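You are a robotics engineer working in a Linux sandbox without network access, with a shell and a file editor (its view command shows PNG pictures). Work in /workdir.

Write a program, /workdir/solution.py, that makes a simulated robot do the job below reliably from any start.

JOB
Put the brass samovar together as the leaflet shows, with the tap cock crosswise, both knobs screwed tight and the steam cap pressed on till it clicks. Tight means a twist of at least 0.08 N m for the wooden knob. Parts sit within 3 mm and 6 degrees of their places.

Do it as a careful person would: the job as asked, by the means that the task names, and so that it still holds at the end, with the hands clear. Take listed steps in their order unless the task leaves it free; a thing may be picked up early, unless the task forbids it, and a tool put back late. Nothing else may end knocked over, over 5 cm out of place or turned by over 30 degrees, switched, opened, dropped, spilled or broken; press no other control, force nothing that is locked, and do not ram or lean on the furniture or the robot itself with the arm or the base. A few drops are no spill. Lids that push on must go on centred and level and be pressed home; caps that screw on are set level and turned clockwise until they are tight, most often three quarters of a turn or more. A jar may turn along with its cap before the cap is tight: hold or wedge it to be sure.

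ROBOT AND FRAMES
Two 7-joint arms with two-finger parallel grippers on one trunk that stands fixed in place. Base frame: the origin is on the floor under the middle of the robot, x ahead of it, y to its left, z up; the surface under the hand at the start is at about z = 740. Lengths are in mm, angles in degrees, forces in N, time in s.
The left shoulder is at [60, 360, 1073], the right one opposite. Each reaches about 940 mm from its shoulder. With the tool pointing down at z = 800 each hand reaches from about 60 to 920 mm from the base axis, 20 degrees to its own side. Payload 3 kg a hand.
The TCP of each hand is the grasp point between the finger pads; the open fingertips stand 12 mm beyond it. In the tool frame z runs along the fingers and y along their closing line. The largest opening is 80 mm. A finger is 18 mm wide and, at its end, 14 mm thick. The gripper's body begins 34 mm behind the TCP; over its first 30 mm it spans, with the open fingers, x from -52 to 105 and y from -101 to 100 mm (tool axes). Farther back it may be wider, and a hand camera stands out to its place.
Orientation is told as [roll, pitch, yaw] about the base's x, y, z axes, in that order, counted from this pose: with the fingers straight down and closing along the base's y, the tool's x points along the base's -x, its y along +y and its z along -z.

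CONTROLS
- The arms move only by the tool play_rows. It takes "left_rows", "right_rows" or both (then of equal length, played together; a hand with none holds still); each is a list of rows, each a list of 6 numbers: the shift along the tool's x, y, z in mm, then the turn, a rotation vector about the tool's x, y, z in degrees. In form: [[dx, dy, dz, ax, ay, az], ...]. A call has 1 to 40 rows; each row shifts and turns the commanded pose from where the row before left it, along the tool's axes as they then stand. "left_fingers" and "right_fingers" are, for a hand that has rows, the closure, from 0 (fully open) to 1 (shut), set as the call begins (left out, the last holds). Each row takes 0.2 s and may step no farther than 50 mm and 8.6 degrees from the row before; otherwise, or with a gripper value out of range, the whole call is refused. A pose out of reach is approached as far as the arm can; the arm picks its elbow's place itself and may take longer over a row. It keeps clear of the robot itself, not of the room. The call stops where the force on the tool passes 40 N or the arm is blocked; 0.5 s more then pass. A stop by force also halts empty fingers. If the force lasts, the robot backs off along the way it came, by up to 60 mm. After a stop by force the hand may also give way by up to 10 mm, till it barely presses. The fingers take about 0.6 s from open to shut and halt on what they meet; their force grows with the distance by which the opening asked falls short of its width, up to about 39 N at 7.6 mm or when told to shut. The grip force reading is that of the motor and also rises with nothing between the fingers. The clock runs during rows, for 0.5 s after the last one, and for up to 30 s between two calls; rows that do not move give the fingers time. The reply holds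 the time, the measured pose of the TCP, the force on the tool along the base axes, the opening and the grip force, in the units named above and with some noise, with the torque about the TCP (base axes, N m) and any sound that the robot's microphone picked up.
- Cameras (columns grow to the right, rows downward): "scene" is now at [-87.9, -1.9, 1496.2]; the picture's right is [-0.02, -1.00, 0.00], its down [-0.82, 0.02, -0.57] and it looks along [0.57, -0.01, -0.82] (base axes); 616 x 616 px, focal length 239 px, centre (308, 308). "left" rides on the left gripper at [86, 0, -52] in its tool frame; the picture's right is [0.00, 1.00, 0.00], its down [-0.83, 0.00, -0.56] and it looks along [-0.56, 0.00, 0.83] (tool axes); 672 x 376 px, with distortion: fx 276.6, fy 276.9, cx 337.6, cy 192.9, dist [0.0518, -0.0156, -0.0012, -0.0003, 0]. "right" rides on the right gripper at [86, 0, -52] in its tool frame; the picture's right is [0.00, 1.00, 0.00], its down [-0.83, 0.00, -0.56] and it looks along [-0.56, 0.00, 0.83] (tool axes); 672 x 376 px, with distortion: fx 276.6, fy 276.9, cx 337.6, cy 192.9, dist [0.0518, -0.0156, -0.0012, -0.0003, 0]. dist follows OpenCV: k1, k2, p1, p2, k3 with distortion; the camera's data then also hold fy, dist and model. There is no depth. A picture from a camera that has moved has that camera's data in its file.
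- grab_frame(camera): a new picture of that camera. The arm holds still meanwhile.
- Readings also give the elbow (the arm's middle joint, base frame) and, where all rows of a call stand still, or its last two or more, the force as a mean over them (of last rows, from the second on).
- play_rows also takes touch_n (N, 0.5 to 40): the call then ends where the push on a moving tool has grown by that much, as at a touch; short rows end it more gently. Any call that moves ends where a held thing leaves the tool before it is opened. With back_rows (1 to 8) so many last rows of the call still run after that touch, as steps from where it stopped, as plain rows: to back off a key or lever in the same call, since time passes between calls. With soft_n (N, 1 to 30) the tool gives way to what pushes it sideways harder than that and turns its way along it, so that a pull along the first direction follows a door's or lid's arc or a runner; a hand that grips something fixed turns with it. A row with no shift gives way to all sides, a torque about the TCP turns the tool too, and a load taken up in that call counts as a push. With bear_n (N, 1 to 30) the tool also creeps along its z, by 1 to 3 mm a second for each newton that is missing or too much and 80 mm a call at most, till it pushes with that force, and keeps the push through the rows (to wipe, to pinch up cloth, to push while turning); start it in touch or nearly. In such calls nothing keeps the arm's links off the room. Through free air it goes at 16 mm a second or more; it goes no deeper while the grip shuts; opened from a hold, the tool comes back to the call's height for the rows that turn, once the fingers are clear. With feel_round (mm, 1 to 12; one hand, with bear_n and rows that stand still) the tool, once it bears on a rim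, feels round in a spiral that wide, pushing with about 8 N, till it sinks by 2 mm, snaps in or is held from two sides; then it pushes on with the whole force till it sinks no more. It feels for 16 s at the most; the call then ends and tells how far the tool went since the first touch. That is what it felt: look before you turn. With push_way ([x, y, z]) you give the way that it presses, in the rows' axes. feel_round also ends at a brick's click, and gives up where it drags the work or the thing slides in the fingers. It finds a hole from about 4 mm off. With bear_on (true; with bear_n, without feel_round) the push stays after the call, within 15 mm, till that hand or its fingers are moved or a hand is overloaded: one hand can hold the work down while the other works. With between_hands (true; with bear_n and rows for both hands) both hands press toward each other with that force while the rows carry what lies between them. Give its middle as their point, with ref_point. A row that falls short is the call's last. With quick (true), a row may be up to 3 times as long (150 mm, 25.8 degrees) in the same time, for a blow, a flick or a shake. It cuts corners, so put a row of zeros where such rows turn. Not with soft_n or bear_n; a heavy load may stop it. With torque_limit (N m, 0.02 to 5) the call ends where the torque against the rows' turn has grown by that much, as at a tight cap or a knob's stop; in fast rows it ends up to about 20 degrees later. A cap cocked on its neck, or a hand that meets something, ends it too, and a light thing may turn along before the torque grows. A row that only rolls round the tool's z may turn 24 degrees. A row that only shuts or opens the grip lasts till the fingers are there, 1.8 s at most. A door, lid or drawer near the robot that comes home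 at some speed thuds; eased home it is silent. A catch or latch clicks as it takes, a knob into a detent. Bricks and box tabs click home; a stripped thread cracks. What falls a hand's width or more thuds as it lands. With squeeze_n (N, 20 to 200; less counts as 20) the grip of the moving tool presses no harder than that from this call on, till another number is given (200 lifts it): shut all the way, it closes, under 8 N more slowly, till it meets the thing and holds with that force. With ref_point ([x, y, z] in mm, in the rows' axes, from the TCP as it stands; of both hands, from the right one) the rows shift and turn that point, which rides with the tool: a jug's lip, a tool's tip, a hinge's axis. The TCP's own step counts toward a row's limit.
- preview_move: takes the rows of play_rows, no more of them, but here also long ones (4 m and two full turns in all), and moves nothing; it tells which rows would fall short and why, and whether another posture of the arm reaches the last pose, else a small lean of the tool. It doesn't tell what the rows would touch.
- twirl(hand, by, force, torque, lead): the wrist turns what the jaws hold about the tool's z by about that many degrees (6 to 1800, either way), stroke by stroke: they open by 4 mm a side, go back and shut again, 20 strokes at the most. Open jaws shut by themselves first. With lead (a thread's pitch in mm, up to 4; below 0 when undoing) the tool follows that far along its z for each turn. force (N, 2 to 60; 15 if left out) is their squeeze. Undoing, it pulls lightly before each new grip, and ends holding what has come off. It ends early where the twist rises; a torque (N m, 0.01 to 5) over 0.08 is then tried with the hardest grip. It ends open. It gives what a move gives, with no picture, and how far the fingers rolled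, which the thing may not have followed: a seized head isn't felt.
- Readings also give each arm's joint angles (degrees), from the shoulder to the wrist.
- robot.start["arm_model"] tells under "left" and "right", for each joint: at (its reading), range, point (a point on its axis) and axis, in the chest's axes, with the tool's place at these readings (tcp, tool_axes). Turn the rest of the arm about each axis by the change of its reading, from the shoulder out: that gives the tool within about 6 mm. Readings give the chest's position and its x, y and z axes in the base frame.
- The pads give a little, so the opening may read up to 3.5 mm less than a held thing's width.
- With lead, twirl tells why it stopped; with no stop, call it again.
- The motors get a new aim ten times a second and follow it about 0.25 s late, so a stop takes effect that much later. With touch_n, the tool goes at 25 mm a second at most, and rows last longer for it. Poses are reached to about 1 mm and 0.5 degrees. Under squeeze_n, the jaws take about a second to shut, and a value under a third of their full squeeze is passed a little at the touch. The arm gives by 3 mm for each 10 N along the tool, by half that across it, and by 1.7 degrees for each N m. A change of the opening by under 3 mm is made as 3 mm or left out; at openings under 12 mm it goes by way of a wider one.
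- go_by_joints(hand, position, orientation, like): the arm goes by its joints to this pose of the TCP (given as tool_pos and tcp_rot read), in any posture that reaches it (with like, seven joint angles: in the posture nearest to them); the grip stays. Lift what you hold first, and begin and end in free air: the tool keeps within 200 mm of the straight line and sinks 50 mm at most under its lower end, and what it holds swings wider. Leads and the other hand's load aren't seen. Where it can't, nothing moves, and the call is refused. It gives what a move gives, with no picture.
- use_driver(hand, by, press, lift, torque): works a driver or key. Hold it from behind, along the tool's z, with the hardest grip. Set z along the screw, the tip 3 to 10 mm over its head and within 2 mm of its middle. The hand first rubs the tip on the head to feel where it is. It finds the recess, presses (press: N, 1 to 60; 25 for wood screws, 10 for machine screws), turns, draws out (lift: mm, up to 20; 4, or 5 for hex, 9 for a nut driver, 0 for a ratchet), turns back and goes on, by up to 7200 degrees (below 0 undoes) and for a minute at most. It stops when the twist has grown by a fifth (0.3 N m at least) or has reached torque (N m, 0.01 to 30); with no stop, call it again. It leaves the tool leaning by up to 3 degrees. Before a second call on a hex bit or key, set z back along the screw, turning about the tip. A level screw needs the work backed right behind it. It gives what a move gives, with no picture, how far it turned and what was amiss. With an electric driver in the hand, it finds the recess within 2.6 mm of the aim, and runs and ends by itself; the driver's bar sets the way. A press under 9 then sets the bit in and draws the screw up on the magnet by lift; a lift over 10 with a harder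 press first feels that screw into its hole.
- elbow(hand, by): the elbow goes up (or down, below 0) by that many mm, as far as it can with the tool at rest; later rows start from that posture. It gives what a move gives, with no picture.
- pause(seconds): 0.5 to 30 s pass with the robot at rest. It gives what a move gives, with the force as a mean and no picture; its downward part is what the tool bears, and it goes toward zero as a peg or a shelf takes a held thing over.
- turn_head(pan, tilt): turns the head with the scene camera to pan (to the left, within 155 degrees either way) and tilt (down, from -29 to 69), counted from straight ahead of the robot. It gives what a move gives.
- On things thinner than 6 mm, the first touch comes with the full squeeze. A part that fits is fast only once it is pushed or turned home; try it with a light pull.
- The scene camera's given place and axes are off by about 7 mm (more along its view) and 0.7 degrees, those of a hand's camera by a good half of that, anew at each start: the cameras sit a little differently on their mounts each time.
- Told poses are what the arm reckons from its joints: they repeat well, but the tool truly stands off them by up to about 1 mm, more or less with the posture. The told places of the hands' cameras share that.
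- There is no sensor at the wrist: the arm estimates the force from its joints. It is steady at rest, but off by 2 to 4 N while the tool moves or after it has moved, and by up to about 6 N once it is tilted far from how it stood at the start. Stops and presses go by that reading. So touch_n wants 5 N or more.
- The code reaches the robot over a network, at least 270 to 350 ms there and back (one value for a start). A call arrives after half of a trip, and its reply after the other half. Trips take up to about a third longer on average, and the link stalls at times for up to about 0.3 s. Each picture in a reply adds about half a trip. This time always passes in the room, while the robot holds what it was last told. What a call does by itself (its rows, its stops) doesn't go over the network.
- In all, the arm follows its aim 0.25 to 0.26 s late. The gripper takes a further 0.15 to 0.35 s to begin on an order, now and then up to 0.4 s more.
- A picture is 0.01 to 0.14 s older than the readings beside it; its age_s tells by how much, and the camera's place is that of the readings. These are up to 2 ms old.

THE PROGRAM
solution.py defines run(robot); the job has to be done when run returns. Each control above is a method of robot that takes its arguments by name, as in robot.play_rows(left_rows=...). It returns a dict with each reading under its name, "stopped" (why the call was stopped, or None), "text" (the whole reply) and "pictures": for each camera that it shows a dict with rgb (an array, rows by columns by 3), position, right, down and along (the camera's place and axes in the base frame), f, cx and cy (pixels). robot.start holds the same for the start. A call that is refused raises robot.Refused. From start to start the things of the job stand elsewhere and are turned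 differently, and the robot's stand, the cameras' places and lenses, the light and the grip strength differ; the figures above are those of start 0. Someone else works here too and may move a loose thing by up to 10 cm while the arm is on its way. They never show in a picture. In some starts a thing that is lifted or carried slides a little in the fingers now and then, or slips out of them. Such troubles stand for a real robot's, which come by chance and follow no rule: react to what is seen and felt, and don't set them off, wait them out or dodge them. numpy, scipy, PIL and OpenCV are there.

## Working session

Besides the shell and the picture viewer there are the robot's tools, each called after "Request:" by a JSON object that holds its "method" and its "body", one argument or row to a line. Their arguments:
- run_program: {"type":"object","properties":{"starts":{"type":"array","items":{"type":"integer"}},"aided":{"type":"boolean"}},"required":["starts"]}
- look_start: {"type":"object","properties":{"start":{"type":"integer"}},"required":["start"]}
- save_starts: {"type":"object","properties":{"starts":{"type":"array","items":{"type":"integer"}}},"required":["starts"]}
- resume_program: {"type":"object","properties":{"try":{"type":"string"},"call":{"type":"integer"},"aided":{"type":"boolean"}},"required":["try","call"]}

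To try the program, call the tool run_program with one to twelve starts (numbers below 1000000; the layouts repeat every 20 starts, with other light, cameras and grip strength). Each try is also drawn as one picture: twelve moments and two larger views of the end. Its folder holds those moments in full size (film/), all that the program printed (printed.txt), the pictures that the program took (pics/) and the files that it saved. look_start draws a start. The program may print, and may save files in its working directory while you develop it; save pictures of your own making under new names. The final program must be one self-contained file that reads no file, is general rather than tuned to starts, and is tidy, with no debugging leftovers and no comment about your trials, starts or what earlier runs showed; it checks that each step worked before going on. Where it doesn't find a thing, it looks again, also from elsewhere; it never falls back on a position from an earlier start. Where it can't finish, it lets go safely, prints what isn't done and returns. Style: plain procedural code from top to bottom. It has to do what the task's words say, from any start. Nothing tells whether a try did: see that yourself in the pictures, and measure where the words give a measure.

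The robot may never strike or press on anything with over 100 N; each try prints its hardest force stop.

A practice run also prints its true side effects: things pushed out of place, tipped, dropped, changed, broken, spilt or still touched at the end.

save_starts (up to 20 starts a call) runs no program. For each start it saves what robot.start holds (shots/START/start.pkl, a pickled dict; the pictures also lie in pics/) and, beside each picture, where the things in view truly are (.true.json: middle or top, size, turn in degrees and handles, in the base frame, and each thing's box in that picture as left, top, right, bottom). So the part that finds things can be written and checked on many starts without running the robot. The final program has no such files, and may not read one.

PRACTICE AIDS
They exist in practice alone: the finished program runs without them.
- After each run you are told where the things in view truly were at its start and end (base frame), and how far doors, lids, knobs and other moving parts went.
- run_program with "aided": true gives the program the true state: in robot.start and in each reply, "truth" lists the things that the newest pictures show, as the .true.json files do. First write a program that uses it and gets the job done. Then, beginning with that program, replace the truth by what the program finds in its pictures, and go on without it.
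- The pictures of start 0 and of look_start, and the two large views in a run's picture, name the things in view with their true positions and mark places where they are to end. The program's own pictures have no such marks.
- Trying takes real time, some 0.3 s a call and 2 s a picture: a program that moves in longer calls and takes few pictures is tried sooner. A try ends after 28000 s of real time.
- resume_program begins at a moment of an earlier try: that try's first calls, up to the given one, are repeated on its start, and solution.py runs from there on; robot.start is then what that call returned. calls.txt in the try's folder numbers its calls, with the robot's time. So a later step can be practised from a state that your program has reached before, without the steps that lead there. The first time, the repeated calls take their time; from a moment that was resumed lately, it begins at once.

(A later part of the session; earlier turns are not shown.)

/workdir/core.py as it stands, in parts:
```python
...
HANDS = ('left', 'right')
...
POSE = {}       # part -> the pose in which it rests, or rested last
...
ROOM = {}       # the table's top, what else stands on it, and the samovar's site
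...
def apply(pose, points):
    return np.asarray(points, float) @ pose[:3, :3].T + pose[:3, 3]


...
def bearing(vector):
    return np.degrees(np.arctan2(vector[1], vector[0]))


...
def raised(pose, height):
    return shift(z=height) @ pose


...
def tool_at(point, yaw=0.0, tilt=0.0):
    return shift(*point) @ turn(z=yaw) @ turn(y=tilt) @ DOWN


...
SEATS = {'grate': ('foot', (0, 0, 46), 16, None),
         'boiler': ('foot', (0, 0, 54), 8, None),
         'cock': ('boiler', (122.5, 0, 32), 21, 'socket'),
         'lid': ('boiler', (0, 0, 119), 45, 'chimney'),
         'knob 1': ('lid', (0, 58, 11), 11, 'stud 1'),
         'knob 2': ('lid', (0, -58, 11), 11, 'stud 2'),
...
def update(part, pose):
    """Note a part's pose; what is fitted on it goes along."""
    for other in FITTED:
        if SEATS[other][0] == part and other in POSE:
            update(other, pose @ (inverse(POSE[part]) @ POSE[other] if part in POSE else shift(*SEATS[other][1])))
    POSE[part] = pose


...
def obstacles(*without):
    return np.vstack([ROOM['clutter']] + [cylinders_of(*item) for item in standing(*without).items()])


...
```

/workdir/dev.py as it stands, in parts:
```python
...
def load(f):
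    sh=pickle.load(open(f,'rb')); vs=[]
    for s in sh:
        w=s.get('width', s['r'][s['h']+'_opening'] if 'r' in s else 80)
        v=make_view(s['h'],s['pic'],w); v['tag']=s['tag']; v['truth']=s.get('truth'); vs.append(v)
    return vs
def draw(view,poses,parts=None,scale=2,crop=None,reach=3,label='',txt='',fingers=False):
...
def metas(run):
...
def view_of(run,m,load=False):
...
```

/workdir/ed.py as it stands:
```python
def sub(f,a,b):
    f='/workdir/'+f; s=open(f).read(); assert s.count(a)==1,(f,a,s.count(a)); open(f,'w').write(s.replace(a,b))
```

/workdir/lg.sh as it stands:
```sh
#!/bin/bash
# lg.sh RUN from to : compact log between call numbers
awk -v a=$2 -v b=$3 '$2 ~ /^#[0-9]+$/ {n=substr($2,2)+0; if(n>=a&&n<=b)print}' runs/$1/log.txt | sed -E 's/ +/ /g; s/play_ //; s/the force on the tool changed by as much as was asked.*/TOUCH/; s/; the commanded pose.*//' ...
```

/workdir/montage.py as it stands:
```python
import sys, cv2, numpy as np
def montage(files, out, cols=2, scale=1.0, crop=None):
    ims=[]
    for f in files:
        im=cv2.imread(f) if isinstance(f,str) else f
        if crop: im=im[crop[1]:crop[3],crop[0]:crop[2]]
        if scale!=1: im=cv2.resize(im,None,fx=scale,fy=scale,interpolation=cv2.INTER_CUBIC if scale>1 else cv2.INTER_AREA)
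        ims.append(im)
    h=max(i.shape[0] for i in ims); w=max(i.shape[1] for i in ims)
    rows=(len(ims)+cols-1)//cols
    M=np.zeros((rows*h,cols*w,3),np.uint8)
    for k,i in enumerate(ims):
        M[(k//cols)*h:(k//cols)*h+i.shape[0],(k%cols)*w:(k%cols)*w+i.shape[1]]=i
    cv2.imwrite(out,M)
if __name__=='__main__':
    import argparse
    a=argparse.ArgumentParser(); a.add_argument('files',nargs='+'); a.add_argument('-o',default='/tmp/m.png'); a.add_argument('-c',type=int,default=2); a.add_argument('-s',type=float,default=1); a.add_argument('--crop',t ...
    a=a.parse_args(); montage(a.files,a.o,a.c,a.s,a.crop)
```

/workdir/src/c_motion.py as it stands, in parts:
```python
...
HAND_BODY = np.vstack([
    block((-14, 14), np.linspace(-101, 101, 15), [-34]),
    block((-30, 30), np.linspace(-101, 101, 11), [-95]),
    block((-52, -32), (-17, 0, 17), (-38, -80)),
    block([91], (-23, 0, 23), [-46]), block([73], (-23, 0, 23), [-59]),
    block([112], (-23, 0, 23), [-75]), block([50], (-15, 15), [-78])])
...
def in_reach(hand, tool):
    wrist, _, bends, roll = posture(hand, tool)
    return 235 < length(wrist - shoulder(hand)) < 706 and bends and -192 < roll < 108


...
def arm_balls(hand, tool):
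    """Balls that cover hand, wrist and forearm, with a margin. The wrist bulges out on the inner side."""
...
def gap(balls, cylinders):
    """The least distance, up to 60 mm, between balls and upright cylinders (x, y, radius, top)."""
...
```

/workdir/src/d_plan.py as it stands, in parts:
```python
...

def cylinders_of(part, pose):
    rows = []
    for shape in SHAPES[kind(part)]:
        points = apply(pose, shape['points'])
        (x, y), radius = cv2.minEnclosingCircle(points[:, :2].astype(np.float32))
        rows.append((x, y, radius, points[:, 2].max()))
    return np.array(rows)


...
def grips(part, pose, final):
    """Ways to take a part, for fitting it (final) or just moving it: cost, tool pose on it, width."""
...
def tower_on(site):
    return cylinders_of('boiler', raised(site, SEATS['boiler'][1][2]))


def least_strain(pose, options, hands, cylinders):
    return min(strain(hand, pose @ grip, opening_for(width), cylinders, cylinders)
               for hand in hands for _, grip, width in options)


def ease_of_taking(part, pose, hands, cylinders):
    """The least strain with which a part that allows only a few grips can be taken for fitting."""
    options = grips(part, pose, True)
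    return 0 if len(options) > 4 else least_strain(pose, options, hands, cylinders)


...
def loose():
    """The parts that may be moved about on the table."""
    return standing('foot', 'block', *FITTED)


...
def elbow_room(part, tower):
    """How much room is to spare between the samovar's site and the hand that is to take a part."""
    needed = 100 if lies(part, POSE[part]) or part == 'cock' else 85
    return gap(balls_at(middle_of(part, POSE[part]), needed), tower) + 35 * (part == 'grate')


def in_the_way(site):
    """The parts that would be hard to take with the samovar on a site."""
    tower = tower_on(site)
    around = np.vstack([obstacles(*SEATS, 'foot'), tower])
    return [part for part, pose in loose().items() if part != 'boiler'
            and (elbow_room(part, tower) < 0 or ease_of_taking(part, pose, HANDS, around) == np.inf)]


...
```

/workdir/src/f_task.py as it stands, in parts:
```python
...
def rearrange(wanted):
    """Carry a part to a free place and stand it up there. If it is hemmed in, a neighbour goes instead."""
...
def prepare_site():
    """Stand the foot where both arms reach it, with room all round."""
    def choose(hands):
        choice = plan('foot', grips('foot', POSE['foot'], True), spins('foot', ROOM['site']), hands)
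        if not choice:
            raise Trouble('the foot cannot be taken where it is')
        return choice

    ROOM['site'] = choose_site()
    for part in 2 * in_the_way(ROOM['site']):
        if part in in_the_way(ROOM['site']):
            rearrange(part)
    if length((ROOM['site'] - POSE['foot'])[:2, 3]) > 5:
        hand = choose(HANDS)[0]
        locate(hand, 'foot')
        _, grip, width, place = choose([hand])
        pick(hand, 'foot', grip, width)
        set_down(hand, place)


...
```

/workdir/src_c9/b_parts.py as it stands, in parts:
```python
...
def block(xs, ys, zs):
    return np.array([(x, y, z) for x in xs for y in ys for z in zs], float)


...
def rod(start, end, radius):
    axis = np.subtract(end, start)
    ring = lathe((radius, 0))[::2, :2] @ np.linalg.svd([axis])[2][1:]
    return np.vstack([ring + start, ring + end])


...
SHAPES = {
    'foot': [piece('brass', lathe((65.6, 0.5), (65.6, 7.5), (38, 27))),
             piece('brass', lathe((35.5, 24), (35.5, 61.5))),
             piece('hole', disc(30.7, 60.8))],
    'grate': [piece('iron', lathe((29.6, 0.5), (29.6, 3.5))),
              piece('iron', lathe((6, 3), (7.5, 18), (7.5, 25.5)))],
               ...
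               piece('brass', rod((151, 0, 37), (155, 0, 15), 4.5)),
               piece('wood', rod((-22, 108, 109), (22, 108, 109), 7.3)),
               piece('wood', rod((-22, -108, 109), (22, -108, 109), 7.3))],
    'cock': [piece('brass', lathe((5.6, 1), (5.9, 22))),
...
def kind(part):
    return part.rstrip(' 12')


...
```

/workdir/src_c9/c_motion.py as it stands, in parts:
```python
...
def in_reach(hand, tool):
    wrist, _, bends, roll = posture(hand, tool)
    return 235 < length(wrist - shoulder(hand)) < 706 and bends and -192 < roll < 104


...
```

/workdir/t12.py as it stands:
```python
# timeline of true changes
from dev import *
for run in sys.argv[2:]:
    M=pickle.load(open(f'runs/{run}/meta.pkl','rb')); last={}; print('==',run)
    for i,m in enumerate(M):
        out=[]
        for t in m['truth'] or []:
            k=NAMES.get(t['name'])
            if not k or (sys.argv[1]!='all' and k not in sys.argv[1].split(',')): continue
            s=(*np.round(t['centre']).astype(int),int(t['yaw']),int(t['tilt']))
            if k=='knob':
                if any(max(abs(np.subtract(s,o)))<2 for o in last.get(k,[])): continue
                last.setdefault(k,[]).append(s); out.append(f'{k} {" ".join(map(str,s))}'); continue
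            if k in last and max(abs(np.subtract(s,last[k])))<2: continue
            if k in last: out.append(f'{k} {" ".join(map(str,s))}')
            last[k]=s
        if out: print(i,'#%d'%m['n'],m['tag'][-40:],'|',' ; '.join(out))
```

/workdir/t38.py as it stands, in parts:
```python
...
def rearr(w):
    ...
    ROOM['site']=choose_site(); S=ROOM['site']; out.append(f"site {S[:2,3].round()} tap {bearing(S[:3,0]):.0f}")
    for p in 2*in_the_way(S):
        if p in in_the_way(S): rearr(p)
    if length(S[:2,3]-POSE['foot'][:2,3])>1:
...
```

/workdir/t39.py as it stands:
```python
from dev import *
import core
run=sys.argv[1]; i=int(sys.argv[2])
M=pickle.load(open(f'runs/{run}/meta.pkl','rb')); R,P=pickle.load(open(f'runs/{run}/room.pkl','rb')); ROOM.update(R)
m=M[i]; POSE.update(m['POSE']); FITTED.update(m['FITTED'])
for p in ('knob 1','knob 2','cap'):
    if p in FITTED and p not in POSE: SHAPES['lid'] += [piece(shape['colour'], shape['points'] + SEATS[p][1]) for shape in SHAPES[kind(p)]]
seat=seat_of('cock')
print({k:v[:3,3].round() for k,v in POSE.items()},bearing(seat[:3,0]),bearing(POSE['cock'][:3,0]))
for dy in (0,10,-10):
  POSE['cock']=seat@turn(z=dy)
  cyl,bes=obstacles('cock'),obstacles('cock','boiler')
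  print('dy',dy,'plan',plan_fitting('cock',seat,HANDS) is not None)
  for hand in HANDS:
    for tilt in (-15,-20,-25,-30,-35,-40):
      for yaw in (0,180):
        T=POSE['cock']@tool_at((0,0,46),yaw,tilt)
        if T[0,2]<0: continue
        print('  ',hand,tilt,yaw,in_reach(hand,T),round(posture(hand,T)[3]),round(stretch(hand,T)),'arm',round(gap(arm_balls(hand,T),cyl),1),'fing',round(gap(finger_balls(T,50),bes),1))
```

```bash
cd /workdir && python3 t12.py cock,boiler,lid 030_start186; ./lg.sh 030_start186 391 420 190| grep -v -E "refine|identify|snap"; echo; ./lg.sh 030_start180 170 181 | grep -v -E "refine|identify|snap"; python3 t12.py cock,block 030_start180
```

```text
== 030_start186
17 #54 range:teapot lid/locate:right,teapot lid | lid 460 -180 754 89 0
23 #87 te:/rearrange:knob 2/locate:right,knob 2 | cock 459 159 769 0 0
41 #169 ut_right:left,boiler/inspect:left,boiler | boiler 602 0 878 -90 0
48 #189 fit:cock/insert_cock:left/spout_end:left | cock 520 0 882 90 0
49 #191 fit:cock/insert_cock:left/spout_end:left | cock 520 0 871 90 0
50 #193 fit:cock/insert_cock:left/spout_end:left | cock 519 0 864 90 0
51 #198 ck/put_right:left,cock/inspect:left,cock | cock 519 0 855 90 0
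58 #221 :lid/put_right:left,lid/inspect:left,lid | lid 642 1 927 -87 0
70 #291 ut_right:left,knob 1/inspect:left,knob 1 | boiler 602 0 878 -88 0 ; cock 520 -3 855 91 0 ; lid 640 1 927 -85 0
77 #330 ut_right:left,knob 2/inspect:left,knob 2 | boiler 601 0 878 -91 0 ; cock 519 2 855 88 0 ; lid 641 -2 927 -85 0
89 #390 :cap/put_right:left,cap/inspect:left,cap | boiler 602 1 878 -93 0 ; cock 520 5 855 87 0
93 #407 :lid/put_right:left,lid/inspect:left,lid | boiler 601 3 878 -94 0 ; cock 547 50 749 -9 101 ; lid 641 1 927 -95 0
108 #451 off:cock/rearrange:cock/locate:left,cock | boiler 626 399 824 -60 0 ; lid 660 419 873 -61 0
111 #469 take_stock: | cock 446 227 749 15 101
124 #506 ut_right:left,boiler/inspect:left,boiler | boiler 602 0 878 -90 0 ; lid 641 0 927 -91 0
129 #524 :/fit:cock/rearrange:cock/hand_over:left | cock 493 -294 930 -25 33
131 #541 assemble:/fit:cock/find_seat:left,cock | cock 461 -180 769 30 0
136 #556 fit:cock/insert_cock:left/spout_end:left | cock 519 0 882 89 0
137 #558 fit:cock/insert_cock:left/spout_end:left | cock 519 0 871 89 0
138 #560 fit:cock/insert_cock:left/spout_end:left | cock 520 -1 864 88 0
139 #565 ck/put_right:left,cock/inspect:left,cock | cock 519 0 855 88 0
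 1340 #391 <inspect (True True)
 1340 #391 >fit lid
 1340 #391 >put_right left lid
 1340 #391 >inspect left lid
 1344 #392 . l 4 {'left_fingers': 0.0} <641.8 -0.2 1029.2 y58.4 l0.1> F [-1.2 1.6 -2.8] o 80.0 j [24, 10, -87] -90 
 1350 #394 . l 24 {'left_fingers': 0.0} <642.7 0.3 1028.0 y-121.9 l0.2> F [-1. 3.6 1.1] o 80.0 j [44, -16, 85] 90 
 1350 #395 <inspect (True False)
 1350 #395 >grasp left lid <0.0 0.0 31.0 y-60.0 l0.0> 55.60
 1356 #396 . l 17 {'left_fingers': 0.14250000000000007} <642.6 0.0 999.3 y123.9 l0.3> F [ 0.3 2. -2.6] o 69.0 j [32, 0, -24] -24 
 1360 #397 . l 12 {'touch_n': 8} <642.3 -0.1 947.7 y124.0 l0.3> F [-1.6 1.8 -1.5] o 69.0 j [31, 0, -24] -24 
 1360 #397 >squeeze left lid <642.4 -0.1 913.0 y-175.8 l0.0> <0.0 0.0 31.0 y-60.0 l0.0> 55.60
 1361 #398 . l 2 <642.6 0.2 944.0 y124.5 l0.2> F [-2.7 1.4 -2. ] o 69.0 j [32, 0, -24] -24 
 1362 #399 . l 2 <642.6 0.1 944.0 y124.5 l0.2> F [-2.6 1.3 -1.8] o 69.0 j [32, 0, -24] -24 
 1364 #400 . l 2 {'left_fingers': 1.0} <642.0 0.2 943.7 y124.0 l0.1> F [-2.2 0.7 -1.6] o 55.0 j [32, 0, -24] -24 
 1366 #401 . l 4 <640.9 -0.3 945.3 y117.8 l0.1> F [0.2 1.2 0. ] o 55.0 j [31, 2, -30] -30 
 1368 #402 . l 3 <641.1 -0.4 943.5 y117.8 l0.1> F [ 0.2 1.1 -0.1] o 55.0 j [31, 2, -30] -30 
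 1368 #402 >release left
 1369 #403 . l 2 {'left_fingers': 0.15000000000000002} <641.1 -0.3 944.3 y117.3 l0.1> F [-0.4 0.4 -0.7] o 68.0 j [32, 0, -31] -31 
 1371 #404 . l 4 <640.9 -0.3 988.6 y117.8 l0.2> F [-2.3 -0.2 -3.8] o 68.0 j [32, 0, -30] -30 
 1371 #404 >inspect left lid
 1374 #405 . l 10 {'left_fingers': 0.0} <641.2 -0.4 1028.9 y58.1 l0.2> F [-2.3 0.8 -3.8] o 80.0 j [24, 9, -87] -90 
 1380 #407 . l 24 {'left_fingers': 0.0} <641.8 -0.2 1028.1 y-121.7 l0.2> F [-1.8 0.8 -0.8] o 80.0 j [45, -16, 86] 90 
 1380 #408 <inspect (True True)
 1380 #408 >fit cock
 1380 #408 >put_right left cock
 1380 #408 >inspect left cock
 1384 #409 . l 6 {'left_fingers': 0.0} <517.6 8.5 969.3 y-127.6 l0.1> F [-1.2 2.6 -2.6] o 80.0 j [51, -14, 88] 90 
 1390 #411 . l 24 {'left_fingers': 0.0} <517.7 8.7 969.1 y52.6 l0.3> F [-0.8 1.6 -2.1] o 80.0 j [35, 3, -90] -90 
 1394 #413 . l 5 {'left_fingers': 0.0} <517.8 8.4 969.0 y82.6 l0.1> F [-1.7 2. -1. ] o 80.0 j [37, 0, -60] -60 
 1397 #415 . l 9 {'left_fingers': 0.0} <517.9 8.2 969.1 y142.6 l0.2> F [ 0.7 0.7 -1.3] o 80.0 j [41, -4, -1] 0 
 1400 #417 . l 9 {'left_fingers': 0.0} <517.5 7.9 969.1 y-157.3 l0.2> F [-0.5 1. -2.6] o 80.0 j [50, -13, 58] 60 
 1400 #418 !TROUBLE the cock is not on the boiler
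 1400 #418 !TROUBLE the cock is not on the boiler
 1400 #418 !TROUBLE the cock is not on the boiler
 1400 #418 !TROUBLE the cock is not on the boiler
 1400 #418 >let_go
 1416 #419 . pause r 0 {'seconds': 1.5} <430.9 -518.9 1081.4 y-179.6 l0.2> F [0.3 0. 1.4] o 80.0 j [-2, -19, -15] -24 
 1418 #420 . l 7 <517.9 7.7 1024.0 y-157.4 l0.2> F [-1.3 1.9 -1.3] o 80.0 j [50, -13, 59] 60 

 465 #170 <inspect (True True)
 465 #170 >fit cock
 465 #170 >find_seat left cock
 468 #171 . l 6 {'left_fingers': 0.0} <459.8 -0.1 961.6 y48.2 l0.1> F [-1.9 0.3 -0.1] o 79.9 j [41, 1, -90] -90 
 475 #173 . l 24 {'left_fingers': 0.0} <460.2 -0.8 962.0 y-132.2 l0.2> F [-1.4 0.7 -0.6] o 79.9 j [55, -13, 88] 90 
 475 #174 <find_seat <459.3 -0.6 826.0 y-179.7 l0.0>
 475 #174 >locate left cock
 478 #175 . l 7 {'left_fingers': 0.0} <448.8 130.6 913.3 y-120.6 l0.4> F [-0.5 2. 0.9] o 79.9 j [48, -17, 90] 90 
 484 #177 . l 24 {'left_fingers': 0.0} <449.4 130.1 912.5 y59.6 l0.2> F [-0.5 2. 0.3] o 79.9 j [45, -14, -90] -90 
 484 #178 >pick left cock <0.0 0.0 46.0 y-0.0 l25.0> 37
 484 #178 >grasp left cock <0.0 0.0 46.0 y-0.0 l25.0> 37
 488 #179 . l 7 {'left_fingers': 0.375} <450.0 132.0 870.9 y64.9 l24.8> F [-0.8 0.8 -0.7] o 50.0 j [48, -22, -129] -127 {'stopped': 'stopped in row 7 (left hand): the force on the tool passed its limit at 40 N 
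 488 #179 !TROUBLE the left hand was stopped on its way (stopped in row 7 (left hand): the force on the tool passed its limit at 40 N (the readings are from after the stop)
 488 #179 !TROUBLE the left hand was stopped on its way (stopped in row 7 (left hand): the force on the tool passed its limit at 40 N (the readings are from after the stop)
 488 #179 !TROUBLE the left hand was stopped on its way (stopped in row 7 (left hand): the force on the tool passed its limit at 40 N (the readings are from after the stop)
 488 #179 !TROUBLE the left hand was stopped on its way (stopped in row 7 (left hand): the force on the tool passed its limit at 40 N (the readings are from after the stop)
 488 #179 >let_go
 490 #180 . pause r 0 {'seconds': 1.5} <432.0 -519.4 1080.9 y-179.9 l0.2> F [-0.5 0.4 0.3] o 79.9 j [12, -32, -8] -23 {'stops so far': '1, the hardest at 40 N'} 
 492 #181 . l 7 <459.8 152.2 920.3 y64.9 l24.8> F [-1.8 -0.4 -1. ] o 50.0 j [46, -25, -122] -123 {'stops so far': '1, the hardest at 40 N'} 
== 030_start180
65 #218 fit:cock/insert_cock:left/spout_end:left | cock 460 -1 882 89 1
66 #220 fit:cock/insert_cock:left/spout_end:left | cock 460 -1 872 89 1
67 #222 fit:cock/insert_cock:left/spout_end:left | cock 461 -1 864 89 1
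68 #227 ck/put_right:left,cock/inspect:left,cock | cock 461 -1 855 89 0
87 #323 _right:right,knob 1/inspect:right,knob 1 | cock 461 -5 855 94 0
151 #616 k/put_right:right,cock/inspect:left,cock | cock 461 -8 855 91 0
```

```bash
cd /workdir && python3 - <<'E'
from dev import *
run='030_start180'
M=metas(run)
ims=[]
for i,m in enumerate(M):
    if 170<=m['n']<=180 or 163<m['n']<170:
        v=view_of(run,m); print(i,m['n'],m['tag'][-40:])
        ims.append(draw(v,dict(POSE),['boiler'],scale=1.5,reach=0,txt=str(m['n'])))
R,P=pickle.load(open(f'runs/{run}/room.pkl','rb')); ROOM.update(R)
cv2.imwrite('/tmp/m.png',np.vstack([np.hstack(ims[0:2]),np.hstack(ims[4:6])]))
T=POSE['cock']@tool_at((0,0,46),0,-25); print(T[:3,3],bearing(T[:3,0]))
T=POSE['cock']@tool_at((0,0,46),180,-25); print(T[:3,3],bearing(T[:3,0]))
T=tool_at((450,132,870.9),64.9-180,-24.8); print(bearing(T[:3,0]),T[:3,2])
b=arm_balls('left',T); c=obstacles('cock')
g=np.array([gap(x[None],c) for x in b]); print(np.c_[b,g][g.argsort()[:5]]); print(POSE['boiler'])
E
```

```text
46 169 ut_right:left,boiler/inspect:left,boiler
47 171 ut_right:left,boiler/inspect:left,boiler
48 173 assemble:/fit:cock/find_seat:left,cock
49 175 assemble:/fit:cock/find_seat:left,cock
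50 177 assemble:/fit:cock/locate:left,cock
51 179 assemble:/fit:cock/locate:left,cock
[449.31 130.12 786.  ] -116.33283595914459
[449.31 130.12 786.  ] 63.6671640408554
64.90000000000002 [-0.18 -0.38 -0.91]
[[552.9  113.58 895.89   4.     2.  ]
 [542.12  90.56 907.64   4.    15.82]
 [539.84 119.7  895.89   4.    16.16]
 [529.05  96.68 907.64   4.    26.44]
 [526.77 125.82 895.89   4.    30.45]]
[[ -1.     0.     0.   581.98]
 [ -0.    -1.     0.    -0.19]
 [  0.     0.     1.   794.  ]
 [  0.     0.     0.     1.  ]]
```

View /tmp/m.png

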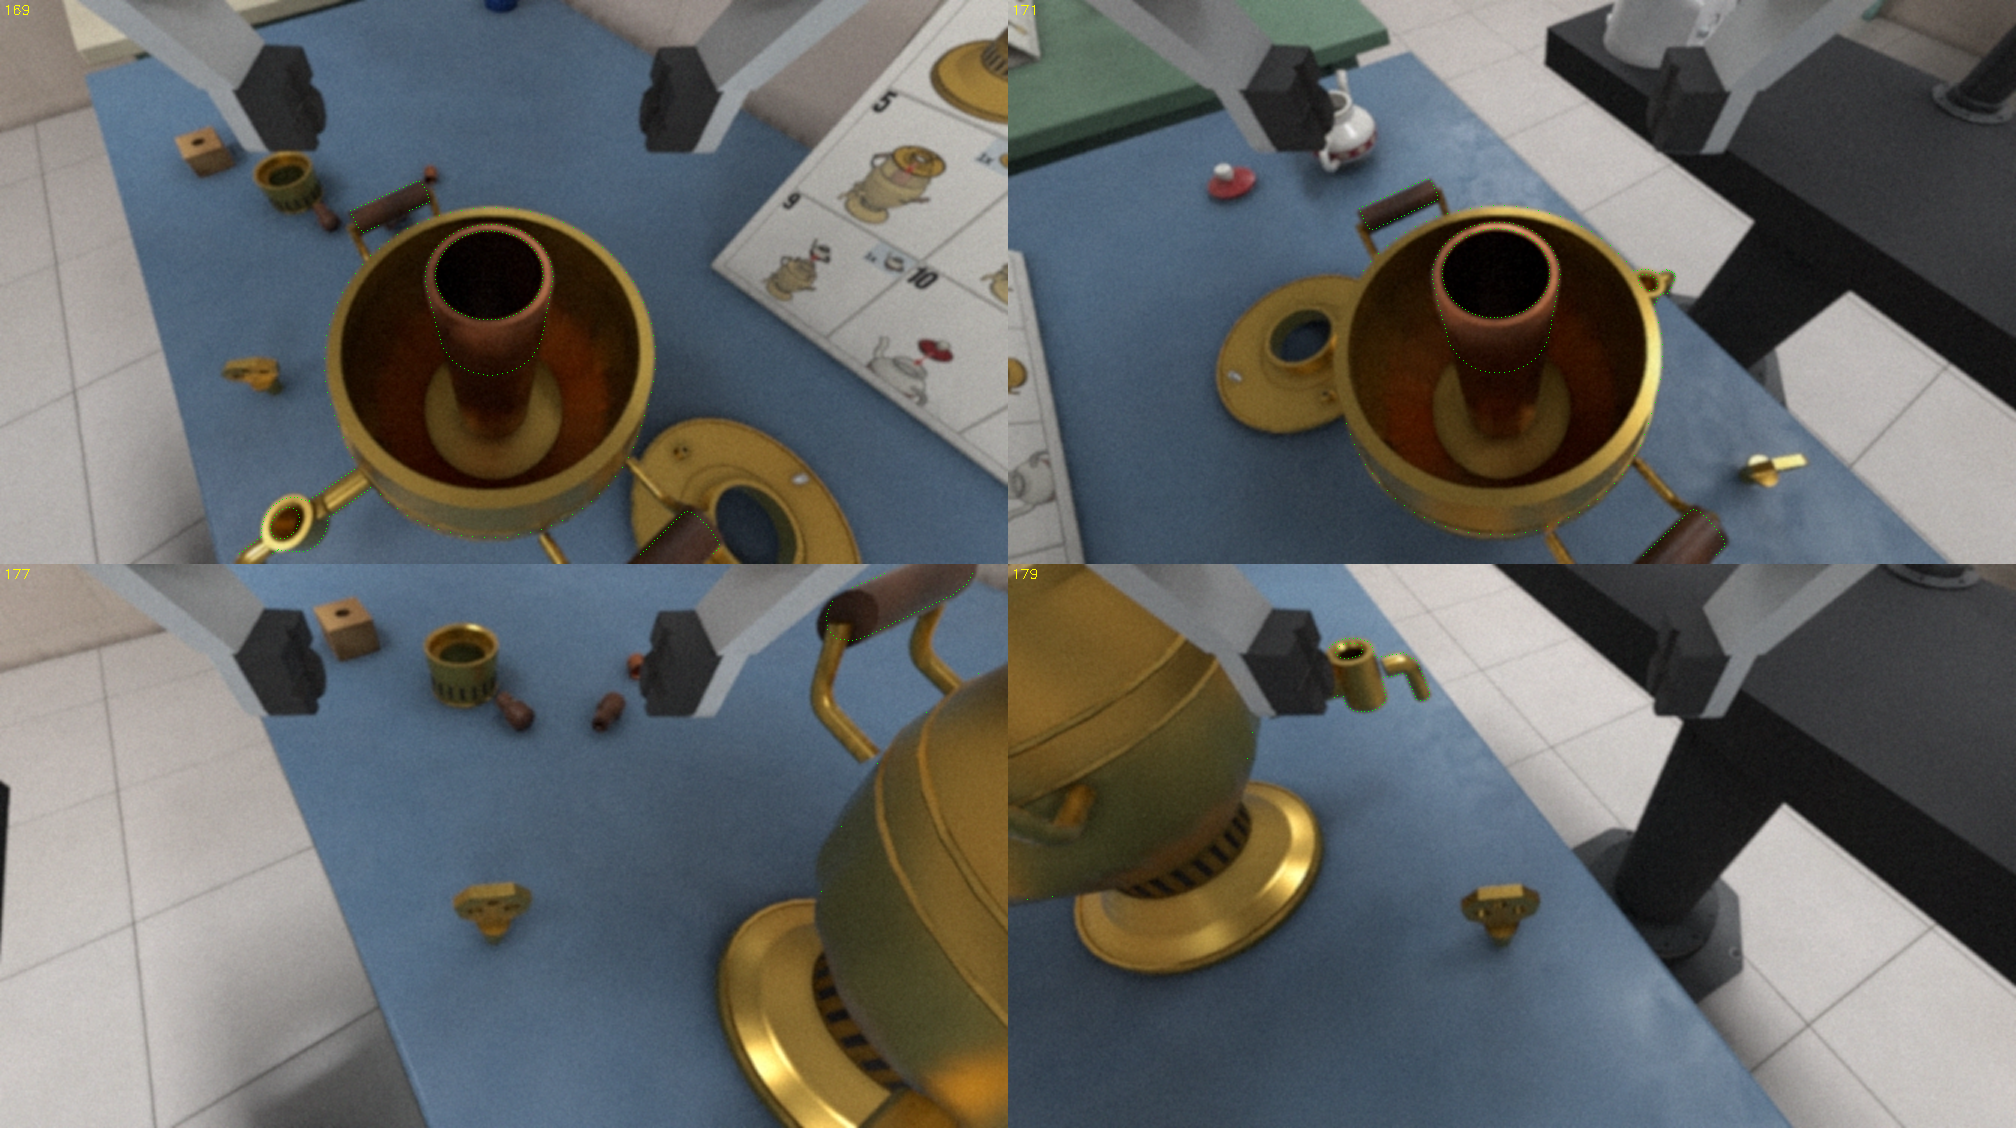

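```bash
cd /workdir && python3 - <<'E'
from ed import sub
sub('src/d_plan.py','''def cylinders_of(part, pose):
    rows = []
    for shape in SHAPES[kind(part)]:
        points = apply(pose, shape['points'])
        (x, y), radius = cv2.minEnclosingCircle(points[:, :2].astype(np.float32))
        rows.append((x, y, radius, points[:, 2].max()))''','''def cylinders_of(part, pose):
    """Upright cylinders round a part's pieces; a handle's also takes in its brackets."""
    rows = []
    for shape in SHAPES[kind(part)]:
        points = apply(pose, shape['points'])
        (x, y), radius = cv2.minEnclosingCircle(points[:, :2].astype(np.float32))
        rows.append((x, y, radius + 8 * (shape['label'] == 'handle'), points[:, 2].max()))''')
sub('src/b_parts.py',"rod((-22, 108, 109), (22, 108, 109), 7.3))","rod((-22, 108, 109), (22, 108, 109), 7.3), 'handle')")
sub('src/b_parts.py',"rod((-22, -108, 109), (22, -108, 109), 7.3))","rod((-22, -108, 109), (22, -108, 109), 7.3), 'handle')")
sub('src/c_motion.py','''    block((-30, 30), np.linspace(-101, 101, 11), [-95]),
''','''    block((-22, 22), (-101, 101), [-60]),
    block((-30, 30), np.linspace(-101, 101, 11), [-95]),
''')
E
python3 build.py; (python3 t38.py 0 10 > /tmp/b1.txt 2>&1 &  python3 t38.py 10 20 > /tmp/b0.txt 2>&1; wait); cat /tmp/b1.txt /tmp/b0.txt | sed -E 's/ \[ *[0-9-]+\. +[0-9-]+\. +[0-9-]+\.\] y[-0-9]+ ax\[[^]]*\]//g; s/ tight.*//; s/ r-?[0-9]+ g/ g/g; s/>r-?[0-9]+ g/>/g'
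```

```text
0 8s site [540.   0.] tap 180|[crown aside l t0 g31>33]|[cock aside l t0 g60>39]|[knob 1 stood z817 l t2 g16]|[cap aside l t0 g13>8]|[knob 2 stood z907 l t2 g3]|[cap stood z908 l t0 g16]
1 9s site [620. -40.] tap 180|[lid aside r t0 g60>24]|[teapot lid aside r t0 g35>31]|[knob 2 stood z817 r t2 g5]|[knob 1 stood z817 r t2 g2]|[cap stood z908 l t0 g13]
2 5s site [560.   0.] tap 180|[teapot lid aside r t0 g53>23]|[knob 1 stood z817 r t2 g10]|[cap stood z818 r t0 g14]|[knob 2 stood z907 l t2 g19]
3 9s site [620.  40.] tap 150|[cock aside r t0 g32>13]|[knob 2 aside l t10 g7>41]|[knob 1 stood z847 r t2 g33]|[knob 2 stood z877 l t2 g55]|[cap stood z878 l t0 g25]
4 6s site [ 460. -120.] tap 180|[knob 1 stood z817 r t2 g1]|[knob 2 stood z817 l t2 g10]|[cap stood z818 l t0 g18]
5 9s site [590. -18.] tap 180|[knob 1 aside r t10 g18>31]|[knob 1 stood z873 r t11 g34]|[knob 2 stood z877 r t2 g28]|[cap stood z878 r t0 g27]
6 9s site [620. -40.] tap -150|[lid aside l t0 g60>38]|[teapot lid aside r t10 g60>23]|[cock aside l t0 g46>55]|[knob 1 stood z847 l t2 g59]|[knob 2 stood z847 r t2 g22]|[cap stood z848 l t0 g25]
7 8s site [640.   0.] tap -150|[knob 2 stood z817 r t2 g4]|[knob 1 stood z817 r t2 g46]|[cap stood z908 r t0 g15]
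8 7s site [540.   0.] tap 180|[crown aside l t0 g32>22]|[knob 2 stood z847 l t2 g34]|[knob 1 aside r t20 g20>31]|[knob 1 stood z907 r t2 g36]|[cap stood z908 l t0 g13]
9 7s site [620. -20.] tap 180|[crown aside r t0 g60>60]|[cock aside l t0 g59>36]|[knob 2 stood z817 l t2 g23]|[cap stood z818 r t0 g60]|[knob 1 stood z937 l t2 g5]
10 9s site [620. -20.] tap -150|[lid aside r t0 g53>41]|[cock aside l t0 g60>46]|[knob 2 aside l t0 g2>30]|[knob 1 aside r t10 g17>41]|[knob 1 stood z877 r t2 g32]|[knob 2 stood z847 l t2 g28]|[cap stood z848 l t0 g25]
11 9s site [600.  60.] tap 180|[cock aside l t0 g36>46]|[knob 1 aside r t0 g22>21]|[knob 1 stood z907 r t2 g22]|[knob 2 aside r t0 g16>20]|[knob 2 stood z907 r t2 g32]|[cap stood z908 r t0 g27]
12 7s site [640.   0.] tap 150|[knob 2 aside r t10 g12>18]|[knob 1 aside r t0 g7>18]|[knob 1 stood z843 r t11 g27]|[knob 2 stood z847 r t2 g26]|[cap stood z908 l t0 g48]
13 8s site [620.  20.] tap 180|[lid aside r t0 g60>50]|[knob 2 stood z817 l t2 g55]|[cap stood z818 l t0 g11]|[knob 1 stood z907 r t2 g5]
14 7s site [620. -40.] tap 180|[lid aside r t0 g60>40]|[knob 2 stood z817 r t2 g37]|[knob 1 stood z907 l t2 g34]|[cap stood z908 l t0 g32]
15 8s site [600. -20.] tap 180|[teapot lid aside r t0 g23>35]|[cock aside l t0 g46>17]|[knob 1 stood z817 l t2 g17]|[knob 2 stood z907 l t2 g3]|[cap stood z848 r t0 g18]
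16 8s site [600.  60.] tap 180|[grate aside l t0 g32>32]|[cock aside l t0 g50>52]|[knob 1 stood z817 l t2 g60]|[cap stood z818 r t0 g4]|[knob 2 stood z877 l t2 g20]
17 7s site [620.  20.] tap 180|[cock aside l t0 g36>17]|[knob 2 stood z817 l t2 g39]|[cap aside l t0 g12>13]|[knob 1 stood z873 l t11 g19]|[cap stood z878 l t0 g25]
18 7s site [540.   0.] tap 180|[crown aside r t0 g44>30]|[knob 2 stood z817 r t2 g14]|[knob 1 stood z817 r t2 g60]|[cap aside l t10 g20>9]|[cap stood z908 l t0 g35]
19 7s site [540.   0.] tap 180|[crown aside r t0 g57>60]|[cock aside l t0 g46>60]|[knob 2 stood z817 r t2 g2]|[knob 1 stood z817 l t2 g15]|[cap stood z818 l t0 g58]
```

```bash
cd /workdir && python3 - <<'E'
from ed import sub
sub('src/d_plan.py','''    """Upright cylinders round a part's pieces; a handle's also takes in its brackets."""
''','')
sub('src/d_plan.py',"radius + 8 * (shape['label'] == 'handle'),","radius,")
sub('src/b_parts.py',"rod((-22, 108, 109), (22, 108, 109), 7.3), 'handle')","rod((-22, 108, 109), (22, 108, 109), 7.3))")
sub('src/b_parts.py',"rod((-22, -108, 109), (22, -108, 109), 7.3), 'handle')","rod((-22, -108, 109), (22, -108, 109), 7.3))")
sub('src/c_motion.py','''    block((-14, 14), np.linspace(-101, 101, 15), [-34]),
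    block((-22, 22), (-101, 101), [-60]),
    block((-30, 30), np.linspace(-101, 101, 11), [-95]),
''','''    block((-14, 14), np.linspace(-108, 108, 15), [-34]),
    block((-24, 24), (-108, 108), (-50, -72)),
    block((-30, 30), np.linspace(-108, 108, 11), [-95]),
''')
E
python3 build.py; (python3 t38.py 0 10 > /tmp/b1.txt 2>&1 &  python3 t38.py 10 20 > /tmp/b0.txt 2>&1; wait); cat /tmp/b1.txt /tmp/b0.txt | sed -E 's/ \[ *[0-9-]+\. +[0-9-]+\. +[0-9-]+\.\] y[-0-9]+ ax\[[^]]*\]//g; s/ tight.*//; s/ r-?[0-9]+ g/ g/g; s/>r-?[0-9]+ g/>/g'; python3 t39.py 030_start188 96 | grep -E "plan|-25|-20"
```

```text
0 8s site [540.   0.] tap 180|[crown aside l t0 g29>21]|[cock aside l t0 g60>32]|[knob 1 stood z817 l t2 g16]|[cap aside l t0 g13>12]|[knob 2 stood z907 l t2 g3]|[cap stood z908 l t0 g12]
1 8s site [640.   0.] tap 180|[lid aside r t0 g60>24]|[knob 2 aside l t0 g21>27]|[knob 1 aside l t0 g23>11]|[knob 1 stood z817 r t2 g29]|[knob 2 stood z817 r t2 g50]|[cap stood z878 l t0 g13]
2 5s site [560.   0.] tap 180|[teapot lid aside r t0 g51>48]|[knob 1 stood z817 r t2 g10]|[cap stood z818 r t0 g14]|[knob 2 stood z907 l t2 g19]
3 8s site [620.  20.] tap 150|[cock aside r t0 g32>47]|[knob 2 aside l t10 g7>34]|[knob 1 stood z847 r t2 g33]|[knob 2 stood z877 l t2 g55]|[cap stood z878 l t0 g19]
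4 6s site [ 460. -120.] tap 180|[knob 1 stood z817 r t2 g1]|[knob 2 stood z817 l t2 g10]|[cap stood z818 l t0 g19]
5 9s site [590. -18.] tap 180|[knob 1 aside r t10 g18>27]|[knob 1 stood z843 r t11 g34]|[knob 2 stood z847 r t2 g28]|[cap stood z848 r t0 g27]
6 8s site [620.  40.] tap 150|[lid aside l t0 g60>38]|[cock aside l t0 g46>60]|[knob 1 stood z847 l t2 g45]|[knob 2 stood z847 r t2 g45]|[cap stood z848 l t0 g25]
7 7s site [640.   0.] tap -150|[knob 2 stood z817 r t2 g3]|[knob 1 stood z817 r t2 g46]|[cap stood z878 r t0 g9]
8 7s site [540.   0.] tap 180|[crown aside l t0 g28>22]|[knob 2 stood z847 l t2 g33]|[knob 1 aside r t20 g15>31]|[knob 1 stood z907 r t2 g36]|[cap stood z908 l t0 g13]
9 6s site [620. -20.] tap 180|[crown aside r t0 g60>60]|[knob 2 stood z817 l t2 g23]|[cap stood z818 r t0 g60]|[knob 1 aside l t10 g17>19]|[knob 1 stood z937 l t2 g22]
10 8s site [620. -20.] tap -150|[lid aside r t0 g46>40]|[cock aside l t0 g60>27]|[knob 2 aside l t10 g14>22]|[knob 1 aside r t10 g17>41]|[knob 1 stood z847 r t2 g32]|[knob 2 stood z847 l t2 g27]|[cap stood z848 l t0 g25]
11 9s site [600.  60.] tap 180|[cock aside l t0 g36>60]|[knob 1 aside r t0 g19>18]|[knob 1 stood z907 r t2 g18]|[knob 2 aside r t0 g16>20]|[knob 2 stood z907 r t2 g26]|[cap stood z908 r t0 g25]
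12 7s site [580. -40.] tap 180|[knob 2 aside r t10 g10>18]|[knob 1 aside r t10 g2>27]|[knob 1 stood z843 r t11 g26]|[knob 2 stood z847 r t2 g25]|[cap stood z908 l t0 g48]
13 9s site [620. -40.] tap -150|[lid aside r t0 g51>43]|[teapot aside r t0 g60>60]|[knob 1 aside r t10 g12>60]|[knob 1 stood z847 r t2 g60]|[knob 2 stood z847 l t2 g29]|[cap stood z848 l t0 g10]
14 7s site [620. -40.] tap 180|[lid aside r t0 g60>38]|[knob 2 stood z817 r t2 g37]|[knob 1 stood z907 l t2 g28]|[cap stood z908 l t0 g32]
15 8s site [540.   0.] tap 180|[cock aside l t0 g46>27]|[knob 2 stood z817 l t2 g3]|[knob 1 stood z817 l t2 g13]|[cap stood z818 r t0 g19]|[teapot lid STUCK]|teapot lid NONE
16 8s site [600.  60.] tap 180|[grate aside l t0 g30>32]|[cock aside l t0 g50>51]|[knob 1 stood z817 l t2 g60]|[cap stood z818 r t0 g4]|[knob 2 stood z877 l t2 g14]
17 6s site [640.   0.] tap 150|[knob 2 stood z817 l t2 g38]|[knob 1 stood z873 l t11 g7]|[cap stood z878 l t0 g30]
18 7s site [540.   0.] tap 180|[crown aside r t0 g41>25]|[knob 2 stood z817 r t2 g9]|[knob 1 stood z817 r t2 g60]|[cap aside l t10 g14>9]|[cap stood z908 l t0 g60]
19 7s site [540.   0.] tap 180|[crown aside r t0 g57>60]|[cock aside l t0 g46>60]|[knob 2 stood z817 r t2 g2]|[knob 1 stood z817 l t2 g15]|[cap stood z818 l t0 g54]
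dy 0 plan True
   left -20 180 True 85 416 arm 6.3 fing 37.9
   left -25 180 True 101 412 arm 11.8 fing 37.2
   right -20 180 True 84 409 arm 6.3 fing 37.9
   right -25 180 True 102 405 arm 11.8 fing 37.2
dy 10 plan True
   left -20 180 True 93 425 arm 5.0 fing 33.5
   left -25 180 True 105 423 arm 10.5 fing 32.8
   right -20 180 True 77 400 arm 5.0 fing 33.5
   right -25 180 True 105 392 arm 10.5 fing 32.8
dy -10 plan True
   left -20 180 True 78 406 arm 5.0 fing 33.3
   left -25 180 True 102 400 arm 10.5 fing 32.6
   right -20 180 True 92 419 arm 5.0 fing 33.3
   right -25 180 True 104 416 arm 10.5 fing 32.6
```

```bash
cd /workdir && python3 - <<'E'
from ed import sub
sub('src/c_motion.py','-192 < roll < 108','-192 < roll < 104')
sub('src/d_plan.py','''def in_the_way(site):
    """The parts that would be hard to take with the samovar on a site."""
    tower = tower_on(site)
    around = np.vstack([obstacles(*SEATS, 'foot'), tower])
    return [part for part, pose in loose().items() if part != 'boiler'
            and (elbow_room(part, tower) < 0 or ease_of_taking(part, pose, HANDS, around) == np.inf)]''',
'''def in_the_way(part, site):
    """Would a part be hard to take with the samovar, up to its teapot, on a site?"""
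    tower = tower_on(site)
    around = np.vstack([obstacles(*SEATS, 'foot'), tower, cylinders_of('teapot', raised(site, 232))])
    return (elbow_room(part, tower) < 0
            or least_strain(POSE[part], grips(part, POSE[part], True), HANDS, around) == np.inf)''')
sub('src/f_task.py','''    for part in 2 * in_the_way(ROOM['site']):
        if part in in_the_way(ROOM['site']):
            rearrange(part)''','''    for part in 2 * list(loose()):
        if part != 'boiler' and in_the_way(part, ROOM['site']):
            rearrange(part)''')
sub('t38.py','''    for p in 2*in_the_way(S):
        if p in in_the_way(S): rearr(p)''','''    for p in 2*list(loose()):
        if p!='boiler' and in_the_way(p,S): rearr(p)
    out.append('[FOOT]')''')
E
cat > dry.sh <<'E'
python3 build.py; (python3 t38.py 0 10 $1 > /tmp/b1.txt 2>&1 &  python3 t38.py 10 20 $1 > /tmp/b0.txt 2>&1; wait); cat /tmp/b1.txt /tmp/b0.txt | sed -E 's/ \[ *[0-9-]+\. +[0-9-]+\. +[0-9-]+\.\] y[-0-9]+ ax\[[^]]*\]//g; s/ tight.*//; s/ r-?[0-9]+ g/ g/g; s/>r-?[0-9]+ g/>/g; s/ z[0-9]+//g; s/ t[0-9]+//g; s/\]\|\[/|/g'
E
bash dry.sh
```

```text
0 10s site [580.   0.] tap 180|[crown aside l g29>21|cock aside l g60>39|knob 1 stood l g16|cap aside l g13>8|FOOT|knob 2 stood l g3|cap stood l g16]
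1 9s site [640.   0.] tap 180|[lid aside r g60>24|knob 2 aside l g21>27|knob 1 aside l g23>11|FOOT|knob 1 stood r g29|knob 2 stood r g50|cap stood l g13]
2 6s site [580.   0.] tap 180|[lid aside r g50>34|teapot lid aside r g51>32|knob 1 stood r g10|cap stood r g56|FOOT|knob 2 stood l g19]
3 10s site [620.  40.] tap 180|[cock aside r g32>36|knob 2 aside l g7>34|FOOT|knob 1 stood r g33|knob 2 stood l g55|cap stood l g29]
4 8s site [640.   0.] tap 180|[crown aside r g44>25|knob 2 stood l g26|knob 1 stood r g32|FOOT|cap stood r g15]
5 10s site [590. -18.] tap 180|[knob 1 aside r g18>27|FOOT|knob 1 stood r g34|knob 2 stood r g28|cap stood r g27]
6 9s site [640.   0.] tap 180|[lid aside l g52>28|teapot lid aside r g60>22|cock aside l g46>39|knob 2 stood r g30|FOOT|knob 1 stood l g60|cap stood l g25]
7 8s site [640.   0.] tap 180|[knob 2 stood r g3|knob 1 stood r g46|FOOT|cap stood r g9]
8 8s site [580.   0.] tap 180|[lid aside r g45>26|crown aside l g28>22|knob 2 stood l g45|knob 1 aside r g20>35|FOOT|knob 1 stood r g20|cap stood l g13]
9 8s site [620. -20.] tap 180|[lid aside r g45>42|crown aside r g55>23|knob 2 stood l g23|cap stood r g60|FOOT|knob 1 aside l g17>19|knob 1 stood l g22]
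10 10s site [620.  20.] tap 180|[lid aside r g46>40|cock aside l g60>60|knob 2 aside l g16>17|FOOT|knob 1 aside r g17>41|knob 1 stood r g32|knob 2 stood l g28|cap stood l g25]
11 11s site [600.  20.] tap 180|[grate aside r g29>25|cock aside l g36>60|knob 1 aside r g24>56|FOOT|knob 1 stood r g23|knob 2 aside r g16>20|knob 2 stood r g26|cap stood r g25]
12 8s site [600. -20.] tap 180|[knob 2 aside r g10>18|FOOT|knob 1 aside r g2>25|knob 1 stood r g16|knob 2 stood r g25|cap stood l g48]
13 9s site [620.  20.] tap 180|[lid aside r g51>43|knob 2 stood l g55|cap stood l g11|FOOT|knob 1 aside r g21>56|knob 1 stood r g60]
14 8s site [620. -40.] tap 180|[lid aside r g60>38|knob 2 stood r g37|FOOT|knob 1 stood l g28|cap stood l g32]
15 9s site [620. -20.] tap 180|[teapot lid aside r g23>36|cock aside l g46>27|knob 1 stood l g13|FOOT|knob 2 stood l g3|cap stood r g23]
16 9s site [600.  20.] tap 180|[grate aside l g30>32|cock aside l g50>34|knob 1 stood l g60|cap stood r g4|FOOT|knob 2 stood l g14]
17 7s site [640.   0.] tap 180|[cock aside l g44>50|knob 2 stood l g38|FOOT|knob 1 stood l g27|cap stood l g20]
18 8s site [580.   0.] tap 180|[crown aside r g41>25|grate aside l g33>58|knob 2 stood r g9|knob 1 stood r g60|cap aside l g23>22|FOOT|cap stood l g55]
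19 8s site [580.   0.] tap 180|[lid aside r g58>23|crown aside r g44>36|cock aside l g46>60|knob 2 stood r g2|knob 1 stood l g56|cap stood l g54|FOOT]
```

```bash
cd /workdir && python3 - <<'E'
from ed import sub
sub('src/d_plan.py','''    """Would a part be hard to take with the samovar, up to its teapot, on a site?"""
    tower = tower_on(site)
    around = np.vstack([obstacles(*SEATS, 'foot'), tower, cylinders_of('teapot', raised(site, 232))])
    return (elbow_room(part, tower) < 0
            or least_strain(POSE[part], grips(part, POSE[part], True), HANDS, around) == np.inf)''',
'''    """Would a part be hard to take with the samovar on a site, as far as that is built by then?"""
    around = obstacles(*SEATS, 'foot')
    if part != 'grate':
        around = np.vstack([around, tower_on(site)])
    if part.startswith('teapot'):
        around = np.vstack([around, cylinders_of('teapot', raised(site, 232))])
    return (elbow_room(part, tower_on(site)) < 0
            or least_strain(POSE[part], grips(part, POSE[part], True), HANDS, around) == np.inf)''')
E
bash dry.sh; bash dry.sh x | grep -E "STUCK|NONE|Error|Trouble"
```

```text
0 9s site [580.   0.] tap 180|[crown aside l g29>21|cock aside l g60>39|knob 1 stood l g16|cap aside l g13>8|FOOT|knob 2 stood l g3|cap stood l g16]
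1 9s site [640.   0.] tap 180|[lid aside r g60>24|knob 2 aside l g21>27|knob 1 aside l g23>11|FOOT|knob 1 stood r g29|knob 2 stood r g50|cap stood l g13]
2 6s site [580.   0.] tap 180|[teapot lid aside r g51>48|knob 1 stood r g10|cap stood r g14|FOOT|knob 2 stood l g19]
3 11s site [620.  40.] tap 180|[cock aside r g32>36|knob 2 aside l g7>34|FOOT|knob 1 stood r g33|knob 2 stood l g55|cap stood l g29]
4 8s site [640.   0.] tap 180|[crown aside r g44>25|knob 2 stood l g26|knob 1 stood r g32|FOOT|cap stood r g15]
5 10s site [590. -18.] tap 180|[knob 1 aside r g18>27|FOOT|knob 1 stood r g34|knob 2 stood r g28|cap stood r g27]
6 9s site [640.   0.] tap 180|[lid aside l g52>28|teapot lid aside r g60>22|cock aside l g46>39|knob 2 stood r g30|FOOT|knob 1 stood l g60|cap stood l g25]
7 8s site [640.   0.] tap 180|[knob 2 stood r g3|knob 1 stood r g46|FOOT|cap stood r g9]
8 8s site [580.   0.] tap 180|[lid aside r g45>26|crown aside l g28>22|knob 2 stood l g45|knob 1 aside r g20>35|FOOT|knob 1 stood r g20|cap stood l g13]
9 7s site [620. -20.] tap 180|[crown aside r g60>60|knob 2 stood l g23|cap stood r g60|FOOT|knob 1 aside l g17>19|knob 1 stood l g22]
10 9s site [620.  20.] tap 180|[lid aside r g46>40|cock aside l g60>60|knob 2 aside l g16>17|FOOT|knob 1 aside r g17>41|knob 1 stood r g32|knob 2 stood l g28|cap stood l g25]
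11 11s site [600.  20.] tap 180|[grate aside r g29>25|cock aside l g36>60|knob 1 aside r g24>56|FOOT|knob 1 stood r g23|knob 2 aside r g16>20|knob 2 stood r g26|cap stood r g25]
12 9s site [600. -20.] tap 180|[knob 2 aside r g10>18|FOOT|knob 1 aside r g2>25|knob 1 stood r g16|knob 2 stood r g25|cap stood l g48]
13 9s site [620.  20.] tap 180|[lid aside r g51>43|knob 2 stood l g55|cap stood l g11|FOOT|knob 1 aside r g21>56|knob 1 stood r g60]
14 9s site [620. -40.] tap 180|[lid aside r g60>38|knob 2 stood r g37|FOOT|knob 1 stood l g28|cap stood l g32]
15 9s site [620. -20.] tap 180|[teapot lid aside r g23>36|cock aside l g46>27|knob 1 stood l g13|FOOT|knob 2 stood l g3|cap stood r g23]
16 9s site [600.  20.] tap 180|[grate aside l g30>32|cock aside l g50>34|knob 1 stood l g60|cap stood r g4|FOOT|knob 2 stood l g14]
17 8s site [640.   0.] tap 180|[cock aside l g44>50|knob 2 stood l g38|FOOT|knob 1 stood l g27|cap stood l g20]
18 8s site [580.   0.] tap 180|[crown aside r g41>25|knob 2 stood r g9|knob 1 stood r g60|cap aside l g20>32|FOOT|cap stood r g25]
19 9s site [580.   0.] tap 180|[lid aside r g58>23|crown aside r g44>36|cock aside l g46>60|knob 2 stood r g2|knob 1 stood l g56|cap stood l g54|FOOT]
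14 12s site [580.   0.] tap 180|[lid aside r g60>38|crown stood r g58|cock hemmed in|cap aside l g21>19|knob 2 stood r g37|cock STUCK|FOOT|cock STUCK]|cock NONE|[knob 1 stood l g44|cap stood l g13]
```

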